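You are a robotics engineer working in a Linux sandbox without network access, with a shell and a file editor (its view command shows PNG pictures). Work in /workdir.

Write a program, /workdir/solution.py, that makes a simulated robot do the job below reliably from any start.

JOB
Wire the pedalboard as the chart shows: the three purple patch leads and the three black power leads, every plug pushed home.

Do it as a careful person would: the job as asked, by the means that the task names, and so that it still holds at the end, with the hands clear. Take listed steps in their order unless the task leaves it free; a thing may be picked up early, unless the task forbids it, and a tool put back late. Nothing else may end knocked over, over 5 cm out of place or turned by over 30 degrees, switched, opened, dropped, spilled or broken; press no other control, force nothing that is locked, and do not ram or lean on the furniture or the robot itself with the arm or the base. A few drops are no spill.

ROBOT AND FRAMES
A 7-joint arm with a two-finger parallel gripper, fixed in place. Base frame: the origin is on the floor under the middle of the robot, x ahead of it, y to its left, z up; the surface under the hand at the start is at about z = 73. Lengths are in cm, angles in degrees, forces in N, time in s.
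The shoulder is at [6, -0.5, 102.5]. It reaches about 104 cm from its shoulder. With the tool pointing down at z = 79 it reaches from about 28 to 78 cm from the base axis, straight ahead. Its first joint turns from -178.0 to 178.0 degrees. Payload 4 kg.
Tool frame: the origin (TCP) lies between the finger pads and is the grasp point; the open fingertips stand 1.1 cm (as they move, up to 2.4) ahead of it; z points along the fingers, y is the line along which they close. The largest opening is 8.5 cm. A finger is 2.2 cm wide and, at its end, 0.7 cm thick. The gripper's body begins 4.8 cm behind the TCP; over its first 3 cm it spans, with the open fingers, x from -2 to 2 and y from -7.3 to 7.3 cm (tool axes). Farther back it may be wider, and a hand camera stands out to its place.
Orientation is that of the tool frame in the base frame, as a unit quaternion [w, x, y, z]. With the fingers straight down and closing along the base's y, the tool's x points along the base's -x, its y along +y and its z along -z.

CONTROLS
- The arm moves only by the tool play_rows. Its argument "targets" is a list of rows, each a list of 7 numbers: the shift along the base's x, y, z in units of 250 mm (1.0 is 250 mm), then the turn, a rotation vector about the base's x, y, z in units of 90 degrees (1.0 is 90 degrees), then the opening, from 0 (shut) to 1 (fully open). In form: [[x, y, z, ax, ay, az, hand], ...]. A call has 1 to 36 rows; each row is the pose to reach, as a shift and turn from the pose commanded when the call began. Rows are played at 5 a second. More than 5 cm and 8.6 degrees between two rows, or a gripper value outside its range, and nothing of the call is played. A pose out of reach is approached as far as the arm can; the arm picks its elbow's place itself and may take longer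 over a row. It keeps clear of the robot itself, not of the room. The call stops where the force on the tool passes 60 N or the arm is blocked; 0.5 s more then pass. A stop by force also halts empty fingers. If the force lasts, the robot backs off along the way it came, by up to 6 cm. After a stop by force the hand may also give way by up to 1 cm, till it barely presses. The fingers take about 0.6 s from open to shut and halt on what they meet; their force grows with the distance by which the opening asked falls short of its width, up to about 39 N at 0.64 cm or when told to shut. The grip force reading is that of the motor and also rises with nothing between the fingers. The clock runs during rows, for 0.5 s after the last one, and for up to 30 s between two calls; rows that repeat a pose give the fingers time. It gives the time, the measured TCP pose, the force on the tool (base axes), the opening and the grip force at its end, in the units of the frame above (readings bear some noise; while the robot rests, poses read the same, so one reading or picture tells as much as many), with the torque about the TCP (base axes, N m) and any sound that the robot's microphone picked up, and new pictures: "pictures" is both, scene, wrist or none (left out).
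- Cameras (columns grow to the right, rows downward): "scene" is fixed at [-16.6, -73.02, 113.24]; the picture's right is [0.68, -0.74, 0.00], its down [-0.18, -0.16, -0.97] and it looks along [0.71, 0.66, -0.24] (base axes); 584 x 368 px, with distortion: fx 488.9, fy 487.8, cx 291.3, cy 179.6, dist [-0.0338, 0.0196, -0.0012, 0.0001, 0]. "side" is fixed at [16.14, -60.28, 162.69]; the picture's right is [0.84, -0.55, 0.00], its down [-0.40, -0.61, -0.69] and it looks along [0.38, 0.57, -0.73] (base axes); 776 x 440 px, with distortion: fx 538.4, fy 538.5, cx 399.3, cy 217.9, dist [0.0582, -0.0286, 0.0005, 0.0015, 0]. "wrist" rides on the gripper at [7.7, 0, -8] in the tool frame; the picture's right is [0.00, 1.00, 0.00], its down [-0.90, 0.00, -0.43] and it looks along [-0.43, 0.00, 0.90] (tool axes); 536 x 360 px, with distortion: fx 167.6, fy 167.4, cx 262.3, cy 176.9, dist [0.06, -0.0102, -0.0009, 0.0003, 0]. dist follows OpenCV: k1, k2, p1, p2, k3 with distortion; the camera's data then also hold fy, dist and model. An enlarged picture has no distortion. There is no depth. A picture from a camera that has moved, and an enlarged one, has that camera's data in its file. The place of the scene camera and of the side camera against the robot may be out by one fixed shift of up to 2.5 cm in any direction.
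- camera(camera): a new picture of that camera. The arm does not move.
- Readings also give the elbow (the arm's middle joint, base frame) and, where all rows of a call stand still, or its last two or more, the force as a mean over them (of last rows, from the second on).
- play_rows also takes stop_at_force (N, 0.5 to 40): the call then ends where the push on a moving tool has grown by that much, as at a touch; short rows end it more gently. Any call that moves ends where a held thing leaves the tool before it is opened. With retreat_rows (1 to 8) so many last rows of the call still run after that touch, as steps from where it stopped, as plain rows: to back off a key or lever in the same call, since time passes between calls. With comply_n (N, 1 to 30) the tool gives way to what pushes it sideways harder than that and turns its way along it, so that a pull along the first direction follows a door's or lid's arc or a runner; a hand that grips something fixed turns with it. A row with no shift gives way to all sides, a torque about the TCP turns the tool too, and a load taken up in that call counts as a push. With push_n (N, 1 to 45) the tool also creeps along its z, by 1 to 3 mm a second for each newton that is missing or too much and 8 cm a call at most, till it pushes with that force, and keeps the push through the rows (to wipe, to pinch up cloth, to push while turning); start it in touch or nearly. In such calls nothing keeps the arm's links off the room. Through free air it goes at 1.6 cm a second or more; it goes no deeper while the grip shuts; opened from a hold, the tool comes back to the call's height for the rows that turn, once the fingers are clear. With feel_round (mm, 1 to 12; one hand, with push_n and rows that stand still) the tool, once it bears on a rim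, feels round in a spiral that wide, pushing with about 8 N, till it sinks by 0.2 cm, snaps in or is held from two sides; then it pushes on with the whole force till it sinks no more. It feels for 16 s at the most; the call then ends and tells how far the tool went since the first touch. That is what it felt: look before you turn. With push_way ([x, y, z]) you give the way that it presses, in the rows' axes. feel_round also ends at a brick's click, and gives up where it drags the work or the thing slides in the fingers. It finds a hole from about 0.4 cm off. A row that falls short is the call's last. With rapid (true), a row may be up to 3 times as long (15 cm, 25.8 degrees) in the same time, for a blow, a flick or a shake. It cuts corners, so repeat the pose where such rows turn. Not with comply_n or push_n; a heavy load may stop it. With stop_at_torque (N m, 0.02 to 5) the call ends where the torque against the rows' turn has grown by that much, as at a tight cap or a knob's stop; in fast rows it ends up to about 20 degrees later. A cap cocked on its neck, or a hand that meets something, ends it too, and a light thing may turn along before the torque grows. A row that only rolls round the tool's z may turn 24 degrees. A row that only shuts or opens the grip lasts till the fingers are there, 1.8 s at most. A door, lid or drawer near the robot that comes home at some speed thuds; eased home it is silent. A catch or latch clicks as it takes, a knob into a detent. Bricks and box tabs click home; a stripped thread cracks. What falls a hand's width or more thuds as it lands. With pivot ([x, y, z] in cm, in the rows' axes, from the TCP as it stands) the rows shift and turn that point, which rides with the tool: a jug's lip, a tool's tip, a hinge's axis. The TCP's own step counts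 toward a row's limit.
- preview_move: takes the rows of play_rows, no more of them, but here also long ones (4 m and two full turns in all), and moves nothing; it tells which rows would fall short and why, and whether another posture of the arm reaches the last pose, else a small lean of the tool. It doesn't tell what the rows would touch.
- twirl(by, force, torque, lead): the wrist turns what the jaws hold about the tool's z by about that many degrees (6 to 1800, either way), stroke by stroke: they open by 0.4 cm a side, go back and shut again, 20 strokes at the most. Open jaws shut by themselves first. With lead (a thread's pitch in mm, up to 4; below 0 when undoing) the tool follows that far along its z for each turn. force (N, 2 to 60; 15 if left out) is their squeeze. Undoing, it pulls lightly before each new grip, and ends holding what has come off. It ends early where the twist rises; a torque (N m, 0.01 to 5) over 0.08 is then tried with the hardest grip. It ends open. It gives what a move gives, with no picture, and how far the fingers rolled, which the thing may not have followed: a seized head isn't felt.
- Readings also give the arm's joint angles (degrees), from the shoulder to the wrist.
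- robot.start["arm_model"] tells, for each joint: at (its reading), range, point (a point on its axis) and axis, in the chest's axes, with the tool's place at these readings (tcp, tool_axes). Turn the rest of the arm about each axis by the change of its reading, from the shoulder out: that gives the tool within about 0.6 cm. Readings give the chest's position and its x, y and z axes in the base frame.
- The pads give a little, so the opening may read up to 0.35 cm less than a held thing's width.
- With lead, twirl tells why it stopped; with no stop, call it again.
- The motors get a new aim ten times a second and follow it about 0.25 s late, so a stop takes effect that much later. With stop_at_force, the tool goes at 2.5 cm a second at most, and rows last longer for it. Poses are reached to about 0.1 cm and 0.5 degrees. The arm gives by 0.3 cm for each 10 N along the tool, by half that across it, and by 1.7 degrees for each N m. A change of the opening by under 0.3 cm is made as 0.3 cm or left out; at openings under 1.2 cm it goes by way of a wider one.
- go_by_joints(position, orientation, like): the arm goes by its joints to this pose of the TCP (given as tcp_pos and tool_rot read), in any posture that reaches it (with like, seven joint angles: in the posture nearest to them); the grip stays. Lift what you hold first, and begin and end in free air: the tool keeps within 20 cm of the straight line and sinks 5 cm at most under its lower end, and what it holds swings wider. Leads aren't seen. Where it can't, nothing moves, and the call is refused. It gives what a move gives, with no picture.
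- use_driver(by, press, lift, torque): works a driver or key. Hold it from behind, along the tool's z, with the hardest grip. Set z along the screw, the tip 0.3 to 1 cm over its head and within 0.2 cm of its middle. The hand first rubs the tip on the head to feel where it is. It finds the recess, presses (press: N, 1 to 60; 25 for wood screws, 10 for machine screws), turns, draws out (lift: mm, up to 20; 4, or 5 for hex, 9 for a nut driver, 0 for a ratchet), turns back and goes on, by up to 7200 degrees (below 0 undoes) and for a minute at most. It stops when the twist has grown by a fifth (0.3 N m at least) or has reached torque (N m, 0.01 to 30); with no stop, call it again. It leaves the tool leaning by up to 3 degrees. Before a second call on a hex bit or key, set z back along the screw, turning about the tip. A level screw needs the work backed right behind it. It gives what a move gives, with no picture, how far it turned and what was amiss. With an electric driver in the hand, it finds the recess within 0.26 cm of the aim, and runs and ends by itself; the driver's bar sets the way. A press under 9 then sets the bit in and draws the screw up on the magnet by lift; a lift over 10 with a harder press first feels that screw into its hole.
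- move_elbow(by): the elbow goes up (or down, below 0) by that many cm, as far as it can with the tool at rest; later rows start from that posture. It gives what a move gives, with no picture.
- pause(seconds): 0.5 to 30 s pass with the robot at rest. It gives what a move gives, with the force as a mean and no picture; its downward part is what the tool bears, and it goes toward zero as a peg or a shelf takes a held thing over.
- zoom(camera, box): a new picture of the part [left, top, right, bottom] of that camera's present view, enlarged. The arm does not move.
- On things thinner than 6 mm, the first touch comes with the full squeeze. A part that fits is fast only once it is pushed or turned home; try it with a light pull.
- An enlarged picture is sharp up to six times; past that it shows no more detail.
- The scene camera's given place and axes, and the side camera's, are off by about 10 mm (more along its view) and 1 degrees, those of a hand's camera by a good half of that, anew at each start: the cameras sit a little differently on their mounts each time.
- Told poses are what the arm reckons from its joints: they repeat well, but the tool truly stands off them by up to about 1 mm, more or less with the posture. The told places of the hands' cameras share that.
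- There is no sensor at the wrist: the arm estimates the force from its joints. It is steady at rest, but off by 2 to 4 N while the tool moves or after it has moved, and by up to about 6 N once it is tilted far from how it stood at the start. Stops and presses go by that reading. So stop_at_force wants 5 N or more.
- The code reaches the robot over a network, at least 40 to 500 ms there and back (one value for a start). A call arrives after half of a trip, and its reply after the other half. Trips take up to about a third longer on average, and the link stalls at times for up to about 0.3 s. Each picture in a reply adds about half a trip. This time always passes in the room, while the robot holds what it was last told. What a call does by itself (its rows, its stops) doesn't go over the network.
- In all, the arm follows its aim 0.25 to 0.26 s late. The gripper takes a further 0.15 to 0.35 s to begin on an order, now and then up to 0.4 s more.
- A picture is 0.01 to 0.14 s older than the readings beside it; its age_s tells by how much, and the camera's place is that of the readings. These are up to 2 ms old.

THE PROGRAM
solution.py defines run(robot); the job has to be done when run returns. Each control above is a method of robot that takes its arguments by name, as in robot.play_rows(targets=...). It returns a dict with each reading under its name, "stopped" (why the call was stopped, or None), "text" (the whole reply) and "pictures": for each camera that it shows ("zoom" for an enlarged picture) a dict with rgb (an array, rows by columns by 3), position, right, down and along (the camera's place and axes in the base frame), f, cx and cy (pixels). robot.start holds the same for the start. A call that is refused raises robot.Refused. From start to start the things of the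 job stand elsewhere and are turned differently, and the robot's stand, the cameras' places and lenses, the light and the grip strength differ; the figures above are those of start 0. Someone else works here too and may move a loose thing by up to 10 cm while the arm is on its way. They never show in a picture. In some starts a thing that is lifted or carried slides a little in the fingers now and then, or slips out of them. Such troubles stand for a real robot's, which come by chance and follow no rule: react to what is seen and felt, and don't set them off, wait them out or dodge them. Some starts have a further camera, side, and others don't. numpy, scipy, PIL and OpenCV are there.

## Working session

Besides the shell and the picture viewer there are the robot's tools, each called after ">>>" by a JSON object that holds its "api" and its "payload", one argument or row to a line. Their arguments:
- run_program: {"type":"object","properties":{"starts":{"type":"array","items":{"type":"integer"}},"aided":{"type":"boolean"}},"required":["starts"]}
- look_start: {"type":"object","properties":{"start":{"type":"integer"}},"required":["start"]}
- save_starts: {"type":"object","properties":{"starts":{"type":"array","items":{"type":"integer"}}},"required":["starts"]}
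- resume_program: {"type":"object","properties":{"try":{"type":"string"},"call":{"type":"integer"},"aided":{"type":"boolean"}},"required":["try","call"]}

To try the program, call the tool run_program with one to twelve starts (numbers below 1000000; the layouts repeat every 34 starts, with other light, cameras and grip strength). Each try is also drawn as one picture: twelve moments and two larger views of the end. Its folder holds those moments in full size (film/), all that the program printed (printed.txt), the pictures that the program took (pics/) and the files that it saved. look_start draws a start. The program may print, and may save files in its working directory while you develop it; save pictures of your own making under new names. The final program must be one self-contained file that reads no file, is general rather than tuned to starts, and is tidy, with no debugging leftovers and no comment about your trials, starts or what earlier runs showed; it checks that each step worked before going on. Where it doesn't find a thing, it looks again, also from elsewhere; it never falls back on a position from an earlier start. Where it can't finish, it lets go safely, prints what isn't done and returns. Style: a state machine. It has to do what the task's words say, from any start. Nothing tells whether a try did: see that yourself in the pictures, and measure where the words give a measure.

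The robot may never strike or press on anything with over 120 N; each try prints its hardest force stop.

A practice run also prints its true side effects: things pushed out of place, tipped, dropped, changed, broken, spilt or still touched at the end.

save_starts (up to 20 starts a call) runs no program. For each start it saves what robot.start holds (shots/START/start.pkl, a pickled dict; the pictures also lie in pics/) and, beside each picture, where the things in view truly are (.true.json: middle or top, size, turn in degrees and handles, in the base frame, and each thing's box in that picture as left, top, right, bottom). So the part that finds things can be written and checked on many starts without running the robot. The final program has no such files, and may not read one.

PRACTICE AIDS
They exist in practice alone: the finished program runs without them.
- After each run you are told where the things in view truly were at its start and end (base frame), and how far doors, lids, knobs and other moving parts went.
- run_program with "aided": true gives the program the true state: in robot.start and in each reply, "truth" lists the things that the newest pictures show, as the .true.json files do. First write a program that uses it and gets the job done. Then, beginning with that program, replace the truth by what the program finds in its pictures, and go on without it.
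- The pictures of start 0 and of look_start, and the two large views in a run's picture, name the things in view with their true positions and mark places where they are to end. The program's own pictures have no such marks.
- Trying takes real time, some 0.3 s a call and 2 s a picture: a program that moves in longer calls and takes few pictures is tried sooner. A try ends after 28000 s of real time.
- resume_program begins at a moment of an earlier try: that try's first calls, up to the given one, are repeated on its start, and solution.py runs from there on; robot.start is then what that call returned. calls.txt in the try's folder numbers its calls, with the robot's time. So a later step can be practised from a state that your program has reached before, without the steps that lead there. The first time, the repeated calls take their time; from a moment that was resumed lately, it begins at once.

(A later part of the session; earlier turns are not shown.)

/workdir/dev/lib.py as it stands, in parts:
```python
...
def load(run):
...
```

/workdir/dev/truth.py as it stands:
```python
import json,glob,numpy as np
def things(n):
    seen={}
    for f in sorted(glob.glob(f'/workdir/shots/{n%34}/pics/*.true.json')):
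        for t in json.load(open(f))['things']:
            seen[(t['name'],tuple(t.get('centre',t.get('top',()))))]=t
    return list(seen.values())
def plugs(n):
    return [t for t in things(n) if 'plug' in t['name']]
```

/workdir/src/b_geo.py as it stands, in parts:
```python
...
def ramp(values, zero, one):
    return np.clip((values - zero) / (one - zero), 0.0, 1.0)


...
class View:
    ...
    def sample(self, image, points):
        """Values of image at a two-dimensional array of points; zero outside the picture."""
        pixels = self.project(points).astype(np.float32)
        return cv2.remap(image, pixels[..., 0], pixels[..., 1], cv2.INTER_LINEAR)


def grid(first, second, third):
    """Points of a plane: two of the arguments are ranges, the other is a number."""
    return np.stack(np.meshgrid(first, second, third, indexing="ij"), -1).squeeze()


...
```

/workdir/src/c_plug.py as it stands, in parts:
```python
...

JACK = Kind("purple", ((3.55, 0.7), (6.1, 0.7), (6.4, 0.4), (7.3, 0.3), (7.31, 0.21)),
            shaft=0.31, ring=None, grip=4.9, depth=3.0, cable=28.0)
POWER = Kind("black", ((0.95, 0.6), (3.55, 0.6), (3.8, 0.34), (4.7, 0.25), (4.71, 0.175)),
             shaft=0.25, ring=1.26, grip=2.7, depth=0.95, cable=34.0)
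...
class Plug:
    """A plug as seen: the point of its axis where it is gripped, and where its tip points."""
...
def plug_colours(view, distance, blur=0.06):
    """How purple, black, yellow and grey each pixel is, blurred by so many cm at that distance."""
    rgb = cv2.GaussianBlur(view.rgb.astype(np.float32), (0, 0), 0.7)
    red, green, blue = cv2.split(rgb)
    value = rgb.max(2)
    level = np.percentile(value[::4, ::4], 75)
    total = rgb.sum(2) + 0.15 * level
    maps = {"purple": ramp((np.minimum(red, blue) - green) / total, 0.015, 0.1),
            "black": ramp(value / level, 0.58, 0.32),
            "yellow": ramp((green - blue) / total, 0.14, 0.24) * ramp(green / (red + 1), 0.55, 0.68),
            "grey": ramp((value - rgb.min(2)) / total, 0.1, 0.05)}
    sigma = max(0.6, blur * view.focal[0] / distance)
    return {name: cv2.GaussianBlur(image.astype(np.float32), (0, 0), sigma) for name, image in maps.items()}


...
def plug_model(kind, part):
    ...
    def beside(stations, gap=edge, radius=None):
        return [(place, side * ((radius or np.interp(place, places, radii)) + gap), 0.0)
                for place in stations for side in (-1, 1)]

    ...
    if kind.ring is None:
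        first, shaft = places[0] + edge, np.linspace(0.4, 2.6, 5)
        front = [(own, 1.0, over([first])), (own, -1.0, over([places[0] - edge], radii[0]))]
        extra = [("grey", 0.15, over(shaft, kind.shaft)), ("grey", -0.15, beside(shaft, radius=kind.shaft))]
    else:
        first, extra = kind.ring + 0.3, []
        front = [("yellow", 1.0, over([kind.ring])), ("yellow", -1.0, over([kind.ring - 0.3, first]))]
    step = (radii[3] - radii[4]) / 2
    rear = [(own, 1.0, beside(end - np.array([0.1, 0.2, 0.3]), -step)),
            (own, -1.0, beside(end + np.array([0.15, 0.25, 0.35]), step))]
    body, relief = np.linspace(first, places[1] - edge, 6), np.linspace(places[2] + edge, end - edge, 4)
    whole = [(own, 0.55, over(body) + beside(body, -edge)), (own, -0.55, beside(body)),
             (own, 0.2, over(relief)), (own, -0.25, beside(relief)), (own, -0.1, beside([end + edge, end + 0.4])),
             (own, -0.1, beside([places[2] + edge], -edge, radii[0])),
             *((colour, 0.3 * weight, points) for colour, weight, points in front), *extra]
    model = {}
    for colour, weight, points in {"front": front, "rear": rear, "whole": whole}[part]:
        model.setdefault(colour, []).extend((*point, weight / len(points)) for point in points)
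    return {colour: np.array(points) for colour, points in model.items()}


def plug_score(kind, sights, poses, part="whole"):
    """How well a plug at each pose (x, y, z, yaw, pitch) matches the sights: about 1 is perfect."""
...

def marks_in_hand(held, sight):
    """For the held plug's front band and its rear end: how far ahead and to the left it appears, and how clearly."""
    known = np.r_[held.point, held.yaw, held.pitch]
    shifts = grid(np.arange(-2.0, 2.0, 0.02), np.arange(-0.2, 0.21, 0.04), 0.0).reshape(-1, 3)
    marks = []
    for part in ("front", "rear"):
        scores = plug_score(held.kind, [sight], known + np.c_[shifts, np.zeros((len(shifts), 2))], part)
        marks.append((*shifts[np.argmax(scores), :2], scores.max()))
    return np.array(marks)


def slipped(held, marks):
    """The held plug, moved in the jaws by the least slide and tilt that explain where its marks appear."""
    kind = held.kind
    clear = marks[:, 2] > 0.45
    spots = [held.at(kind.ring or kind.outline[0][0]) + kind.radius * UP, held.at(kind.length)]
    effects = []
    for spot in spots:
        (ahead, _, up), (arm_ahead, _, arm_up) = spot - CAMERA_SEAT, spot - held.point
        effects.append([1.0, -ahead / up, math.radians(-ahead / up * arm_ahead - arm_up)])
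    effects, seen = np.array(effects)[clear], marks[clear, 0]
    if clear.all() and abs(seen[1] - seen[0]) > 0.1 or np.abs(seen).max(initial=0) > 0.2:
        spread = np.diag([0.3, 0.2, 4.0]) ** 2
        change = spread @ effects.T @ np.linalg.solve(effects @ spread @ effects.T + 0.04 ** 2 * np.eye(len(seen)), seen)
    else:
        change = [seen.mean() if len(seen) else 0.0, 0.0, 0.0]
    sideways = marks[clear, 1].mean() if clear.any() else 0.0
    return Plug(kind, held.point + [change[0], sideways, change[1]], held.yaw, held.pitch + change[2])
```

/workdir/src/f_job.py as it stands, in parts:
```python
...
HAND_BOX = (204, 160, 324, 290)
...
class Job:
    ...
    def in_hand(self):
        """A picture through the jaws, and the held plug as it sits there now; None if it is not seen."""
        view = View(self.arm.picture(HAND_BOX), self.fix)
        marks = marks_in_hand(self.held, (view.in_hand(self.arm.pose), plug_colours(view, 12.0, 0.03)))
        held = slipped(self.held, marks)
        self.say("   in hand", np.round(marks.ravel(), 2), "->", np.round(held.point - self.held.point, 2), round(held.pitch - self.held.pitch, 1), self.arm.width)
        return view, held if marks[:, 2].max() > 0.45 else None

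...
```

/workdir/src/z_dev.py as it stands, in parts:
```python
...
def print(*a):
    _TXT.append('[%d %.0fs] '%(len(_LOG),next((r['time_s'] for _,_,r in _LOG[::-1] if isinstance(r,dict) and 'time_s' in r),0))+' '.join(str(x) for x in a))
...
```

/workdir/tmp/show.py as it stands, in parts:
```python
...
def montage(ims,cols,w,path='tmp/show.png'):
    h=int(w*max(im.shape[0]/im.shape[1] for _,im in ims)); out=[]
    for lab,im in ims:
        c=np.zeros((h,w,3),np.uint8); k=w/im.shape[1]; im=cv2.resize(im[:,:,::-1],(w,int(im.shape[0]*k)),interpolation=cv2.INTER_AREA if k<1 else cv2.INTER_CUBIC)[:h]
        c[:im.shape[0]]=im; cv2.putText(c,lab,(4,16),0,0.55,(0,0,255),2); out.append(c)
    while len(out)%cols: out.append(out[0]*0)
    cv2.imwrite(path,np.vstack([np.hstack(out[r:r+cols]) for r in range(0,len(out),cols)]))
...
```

View /workdir/tmp/show.png

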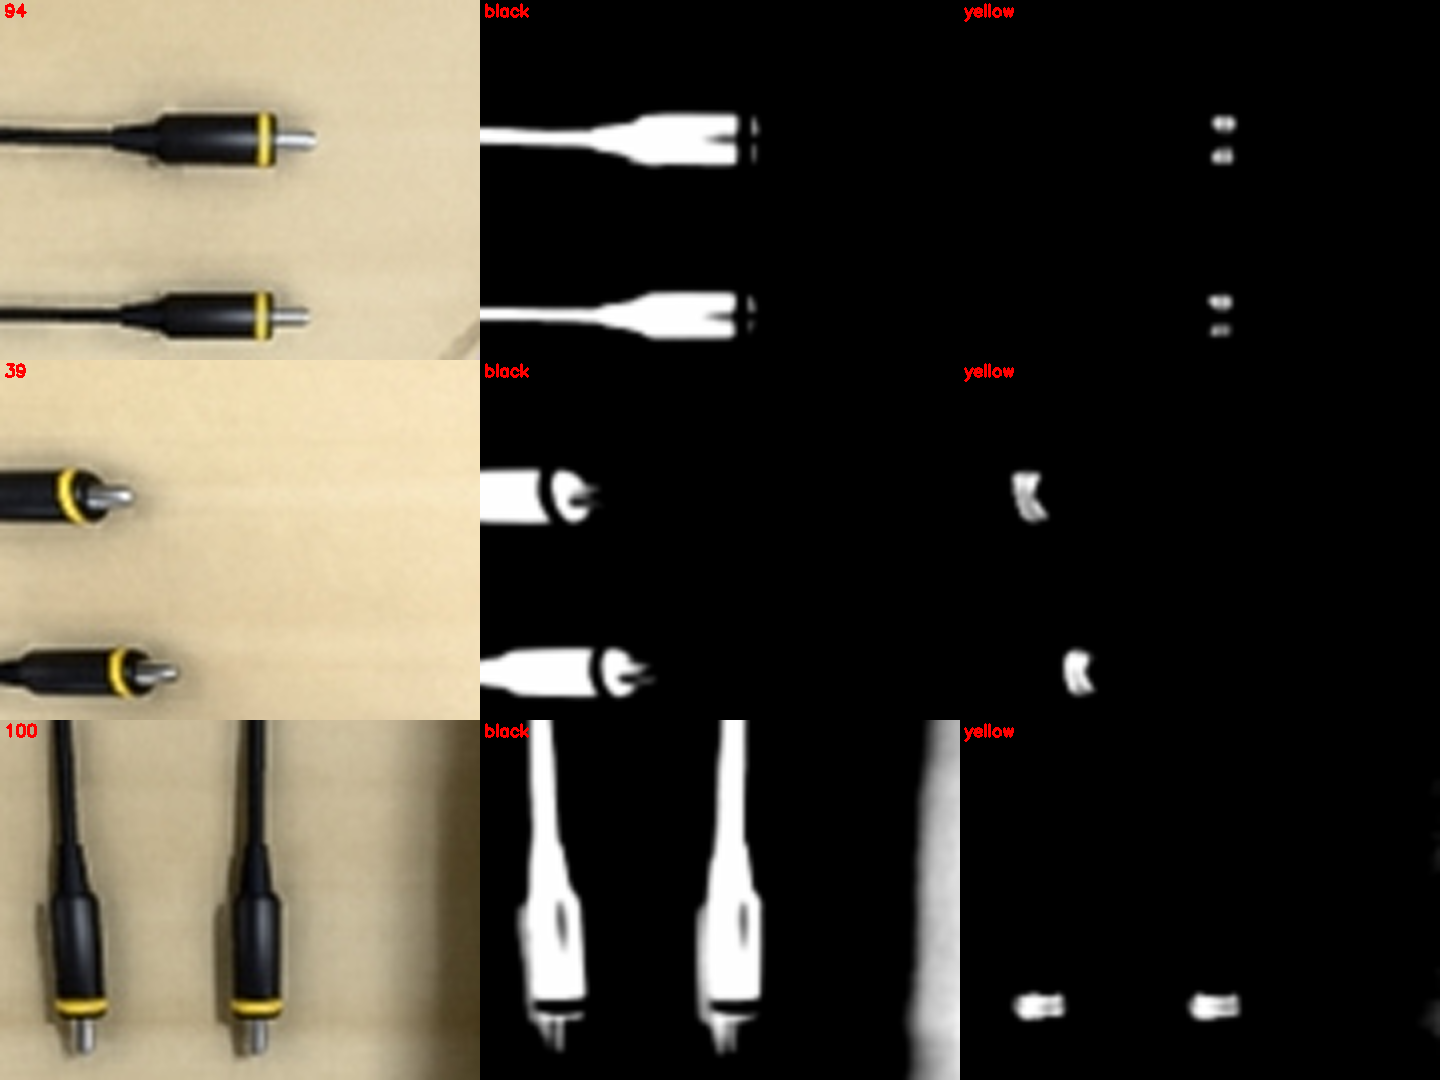

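```bash
cd /workdir && python3 tmp/show.py 4 400 013_start2:55,58,61,86,99,123,126,129,293,297,300,309 
```

```text
(no output)
```

View /workdir/tmp/show.png

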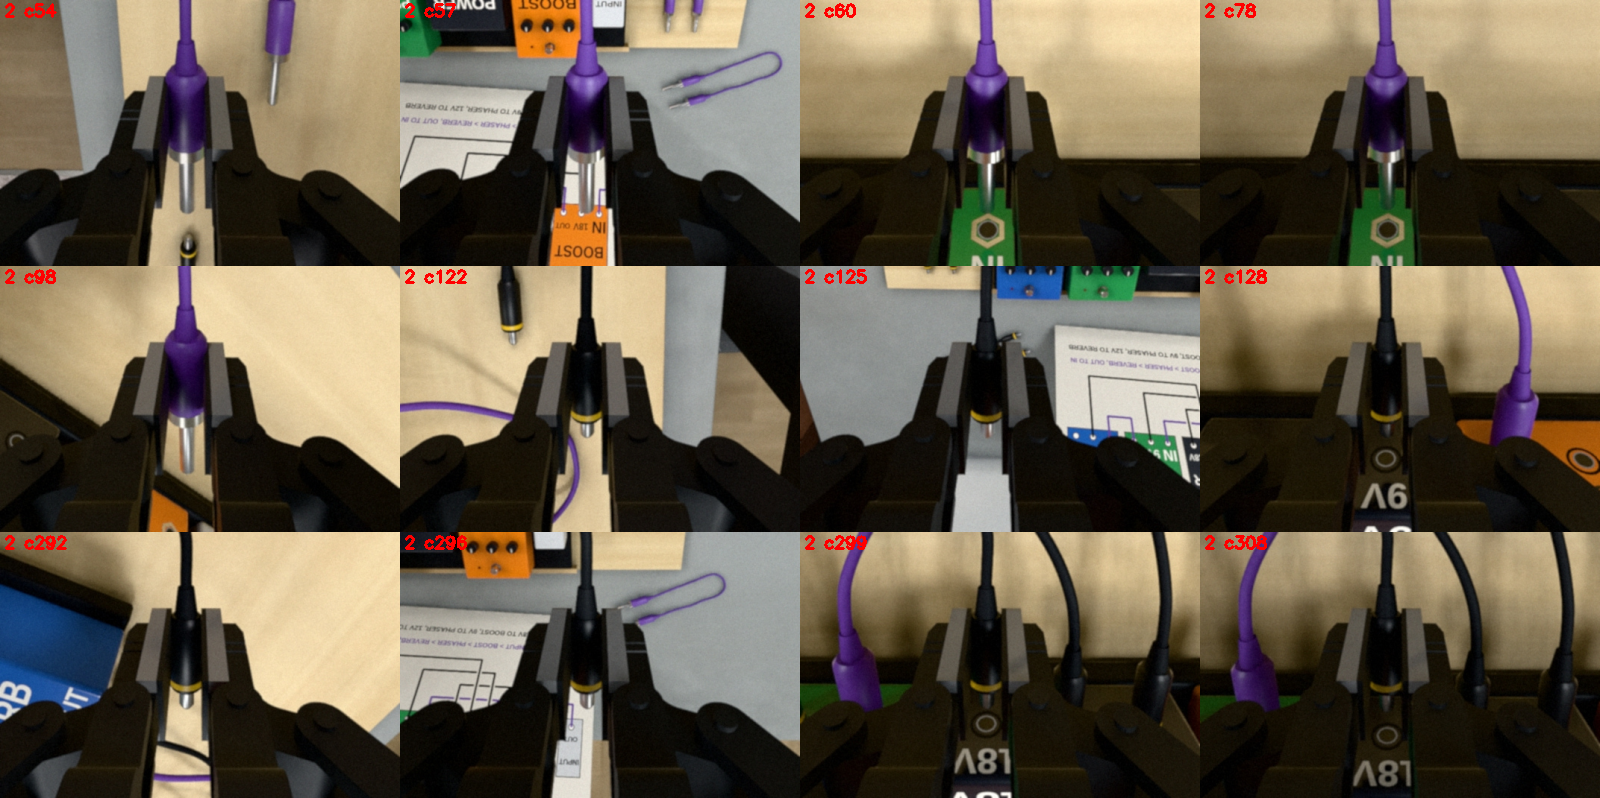

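```bash
cd /workdir && cat > tmp/t_hand2.py <<'EOF'
import sys; sys.path.insert(0,'dev')
from lib import *
ims=[]
for run,calls in (('013_start2',(85,101,152,202)),('013_start1',(85,117))):
    L,S,P,row=load(run)
    for p in P:
        if p['i'] in calls:
            v=p['view'].in_hand(p['pose'])
            kind=JACK if p['width']>1.2 else POWER
            xs=np.arange(-3.6,5.4,0.01); ys=np.arange(-1.2,1.2,0.01)
            z=-1.7 if kind is JACK else -1.78
            im=v.sample(v.rgb,grid(xs,ys,z)).transpose(1,0,2).copy()
            im=np.clip((im/255.)**0.6*255,0,255).astype(np.uint8)
            for pl,r in kind.outline:
                for s in(-1,1): cv2.circle(im,(int((kind.grip-pl+3.6)*100),int((s*r+1.2)*100)),2,(255,0,0),-1)
            ims.append((str(p['i']),im))
montage(ims,2,900)
EOF
python3 tmp/t_hand2.py
```

```text
(no output)
```

View /workdir/tmp/show.png

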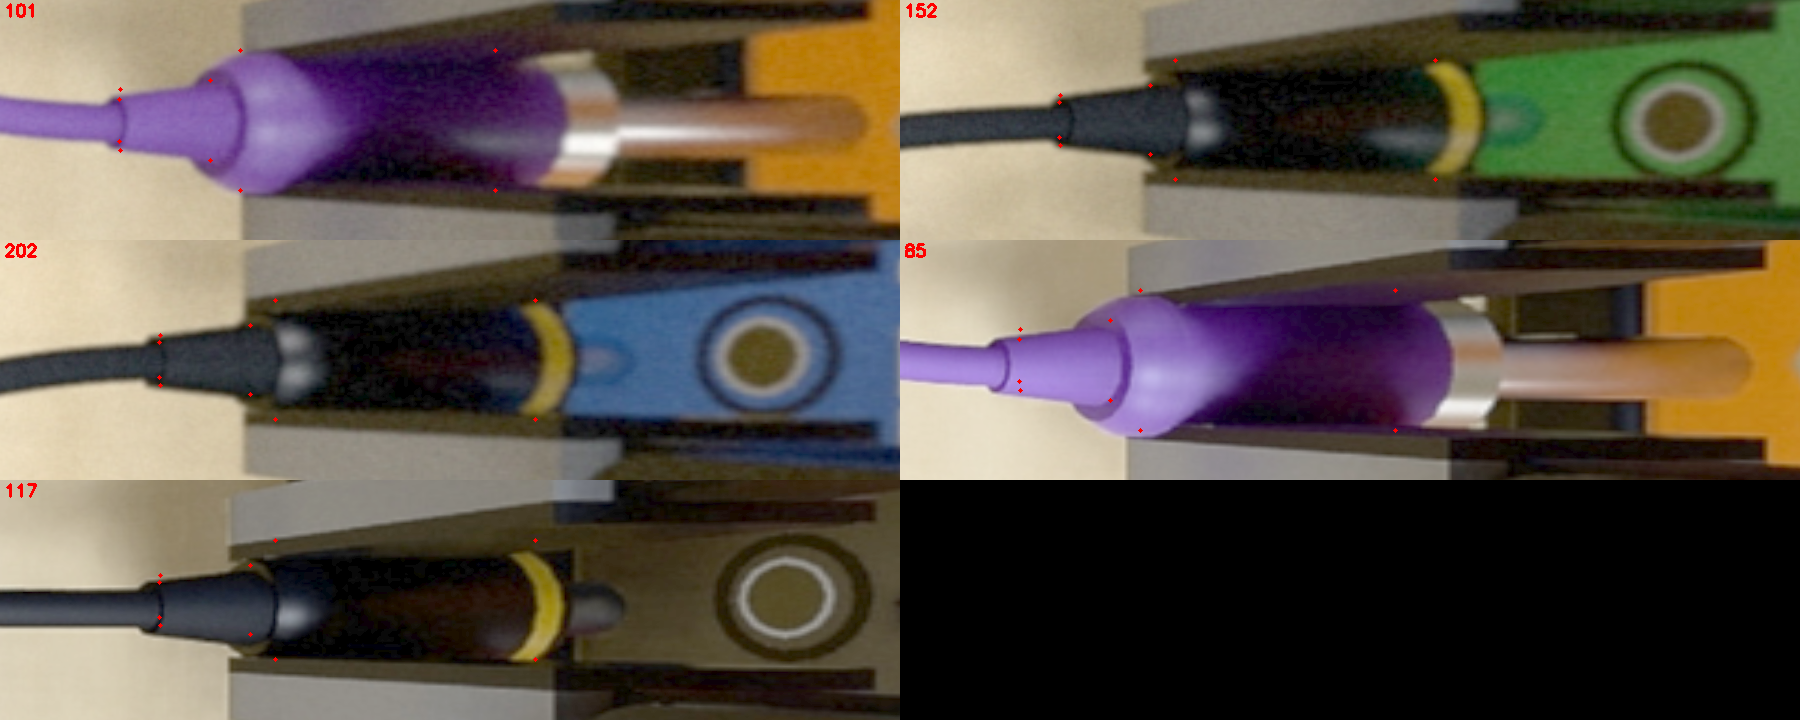

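```bash
cd /workdir && cat > tmp/ed.py <<'EOF'
def sub(path, old, new):
    s=open('/workdir/src/'+path).read()
    assert s.count(old)==1, (s.count(old), old[:80])
    open('/workdir/src/'+path,'w').write(s.replace(old,new))
def cut(path, start, end, new):
    s=open('/workdir/src/'+path).read()
    assert s.count(start)==1, (s.count(start), start)
    i=s.index(start); j=s.index(end,i+len(start)) if end else len(s)
    open('/workdir/src/'+path,'w').write(s[:i]+new+s[j:])
EOF
python3 - <<'EOF'
import sys; sys.path.insert(0,'tmp')
from ed import *
sub('c_plug.py','(7.3, 0.3), (7.31, 0.21)','(7.35, 0.3), (7.36, 0.21)')
sub('c_plug.py','(4.7, 0.25), (4.71, 0.175)','(4.76, 0.25), (4.77, 0.175)')
sub('c_plug.py','ramp(value / level, 0.58, 0.32)','ramp(value / level, 0.55, 0.25)')
sub('c_plug.py','ramp((green - blue) / total, 0.14, 0.24)','ramp((green - blue) / total, 0.095, 0.18)')
cut('c_plug.py','    rear = [(own, 1.0, beside(end','    whole = [','''    body, relief = np.linspace(first, places[1] - edge, 6), np.linspace(places[2] + edge, end - edge, 4)
    rear = [(own, 1.0, beside(end - np.array([0.1, 0.2, 0.3]), -step)),
            (own, -1.0, beside(end + np.array([0.15, 0.25, 0.35]), step)),
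            (own, 0.5, beside(relief[1:], -step)), (own, -0.5, beside(relief[1:], step))]
''')
cut('c_plug.py','def marks_in_hand','def slipped','''def marks_in_hand(held, sight):
    """For the held plug's front band and its rear end: how far ahead and to the left it appears, and how clearly."""
    known = np.r_[held.point, held.yaw, held.pitch]

    def mark(part, aheads, lefts):
        shifts = grid(aheads, lefts, 0.0).reshape(-1, 3)
        scores = plug_score(held.kind, [sight], known + np.c_[shifts, np.zeros((len(shifts), 2))], part)
        near_best = np.maximum(scores - scores.max() + 0.03, 0.0)
        return *np.average(shifts[:, :2], 0, near_best), scores.max()

    front = mark("front", np.arange(-1.5, 1.5, 0.02), [0.0])
    return np.array([front, mark("rear", front[0] + np.arange(-0.8, 0.8, 0.02), np.arange(-0.3, 0.31, 0.02))])


''')
EOF
cat > tmp/t_hand2.py <<'EOF'
import sys; sys.path.insert(0,'dev')
from lib import *
for run in sys.argv[1:]:
    L,S,P,row=load(run); out=[]
    for p in P:
        if p['box'] and tuple(p['box'])==HAND_BOX:
            kind=JACK if p['width']>1.2 else POWER
            held=Plug(kind,np.array([0,0,-1.7 if kind is JACK else -1.78]),0.0)
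            m=marks_in_hand(held,(p['view'].in_hand(p['pose']),plug_colours(p['view'],12,0.03)))
            out.append('%d%s %.2f d%.2f y%.2f (%.1f %.1f)'%(p['i'],kind.colour[0],m[0,0],m[1,0]-m[0,0],m[1,1],m[0,2],m[1,2]))
    print(run,' | '.join(out))
EOF
python3 tmp/t_hand2.py 013_start1 013_start2 013_start3
```

```text
013_start1 50p -0.02 d0.00 y-0.02 (0.8 1.0) | 53p -0.03 d-0.04 y0.13 (0.7 0.7) | 56p -0.00 d-0.03 y0.10 (0.7 1.0) | 62p -0.03 d-0.01 y0.08 (0.8 1.0) | 82p -0.15 d0.08 y0.08 (0.6 1.0) | 85p -0.13 d0.00 y0.06 (1.0 1.1) | 111b -0.14 d0.08 y0.08 (0.9 1.2) | 114b -0.17 d0.03 y0.08 (0.9 1.1) | 117b -0.16 d0.05 y0.08 (0.9 1.1) | 206b 0.01 d-0.12 y0.12 (0.9 1.2) | 210b -0.05 d-0.18 y0.08 (0.9 1.1) | 213b -0.05 d-0.18 y0.11 (0.7 1.1) | 346p -0.17 d0.04 y0.06 (0.6 1.0) | 350p -0.15 d0.02 y0.08 (1.0 0.9) | 353p -0.14 d0.01 y0.07 (0.7 1.0) | 359p -0.13 d0.01 y0.09 (0.6 1.0) | 380p -0.09 d0.03 y0.02 (0.9 1.0) | 383p -0.05 d0.02 y0.08 (0.7 1.0) | 389p -0.10 d0.04 y0.12 (0.6 1.0) | 395p -0.11 d0.03 y0.09 (0.7 1.0) | 401p -0.05 d0.03 y0.08 (0.7 1.0) | 412p -0.09 d0.04 y0.06 (0.7 1.0) | 434p -0.24 d0.12 y0.02 (0.8 0.9) | 437p -0.19 d0.12 y0.06 (0.7 0.9) | 441p -0.21 d0.12 y0.06 (0.6 1.0) | 445p -0.18 d0.11 y0.06 (0.7 1.0) | 449p -0.18 d0.12 y0.08 (0.7 1.0) | 453p -0.19 d0.12 y0.07 (0.7 0.9) | 475p -0.04 d-0.00 y0.06 (0.8 1.1) | 478p -0.02 d0.01 y0.06 (0.6 1.1) | 482p -0.02 d0.01 y0.08 (0.6 1.1) | 486p -0.06 d0.03 y0.10 (0.6 1.1) | 490p -0.02 d0.01 y0.08 (0.6 1.1) | 494p -0.06 d0.03 y0.10 (0.6 1.1) | 518p -0.13 d0.03 y0.08 (0.9 1.0) | 521p -0.10 d0.01 y0.06 (0.5 1.0) | 527p -0.13 d0.02 y0.08 (0.5 1.0) | 533p -0.15 d0.07 y0.08 (0.6 1.0) | 539p -0.14 d0.02 y0.10 (0.5 1.0) | 545p -0.14 d0.03 y0.07 (0.5 1.0) | 585p -0.21 d0.02 y0.06 (0.8 1.1) | 588p -0.15 d-0.02 y0.08 (0.4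 1.0) | 594p -0.11 d-0.03 y0.07 (0.5 1.0) | 605p -0.19 d-0.05 y0.08 (0.7 1.0) | 609p -0.16 d-0.05 y0.08 (0.7 1.0) | 613p -0.16 d-0.05 y0.10 (0.7 1.0) | 634p -0.05 d0.03 y0.06 (0.9 1.0) | 637p 0.01 d0.01 y0.09 (0.8 1.0) | 643p -0.06 d0.05 y0.08 (0.7 1.0)
013_start2 54p -0.06 d0.09 y0.10 (0.6 0.9) | 57p 0.02 d-0.11 y0.10 (0.9 0.9) | 60p 0.06 d0.06 y0.04 (1.0 1.0) | 66p 0.04 d0.07 y0.04 (0.9 1.1) | 72p 0.02 d0.13 y0.06 (0.9 1.0) | 78p -0.02 d0.14 y0.04 (0.9 1.1) | 98p -0.00 d0.10 y-0.03 (0.8 0.9) | 101p 0.02 d0.07 y0.02 (1.0 1.2) | 122b 0.11 d-0.07 y-0.05 (0.9 1.1) | 125b 0.13 d-0.08 y0.04 (1.0 1.1) | 128b 0.11 d-0.07 y0.02 (0.7 1.2) | 149b -0.04 d0.05 y0.08 (0.9 1.2) | 152b -0.04 d0.12 y0.02 (0.5 1.2) | 173b -0.09 d0.07 y0.02 (1.0 1.2) | 176b -0.10 d0.02 y0.02 (1.0 1.2) | 179b -0.10 d0.05 y-0.01 (0.7 1.2) | 199b -0.14 d0.06 y0.08 (0.8 1.2) | 202b -0.05 d0.04 y0.02 (1.0 1.2) | 222p -0.08 d0.12 y0.00 (0.9 1.1) | 226p -0.10 d0.09 y-0.02 (0.9 1.0) | 229p -0.12 d0.11 y0.04 (0.8 1.1) | 249p -0.02 d0.09 y0.08 (0.9 1.0) | 252p 0.04 d0.07 y0.04 (0.8 1.1) | 292b 0.25 d-0.21 y-0.06 (0.8 1.2) | 296b 0.34 d-0.22 y0.00 (1.0 1.2) | 299b 0.33 d-0.20 y-0.00 (0.6 1.2) | 308b 0.38 d-0.30 y0.04 (0.9 1.2) | 328b -0.01 d0.01 y-0.02 (1.0 1.2) | 331b -0.00 d-0.02 y0.00 (1.0 1.2) | 350p -0.02 d0.08 y0.06 (0.9 1.0) | 353p 0.06 d0.10 y0.01 (0.9 1.0) | 356p 0.05 d0.06 y0.04 (1.0 1.2) | 377p -0.09 d0.13 y-0.00 (0.7 1.0) | 380p -0.08 d0.09 y0.00 (0.9 1.1)
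013_start3 51p 0.05 d0.06 y0.08 (0.6 0.9) | 54p 0.12 d-0.09 y0.06 (0.8 0.7) | 57p 0.16 d-0.01 y-0.00 (0.9 0.8)
```

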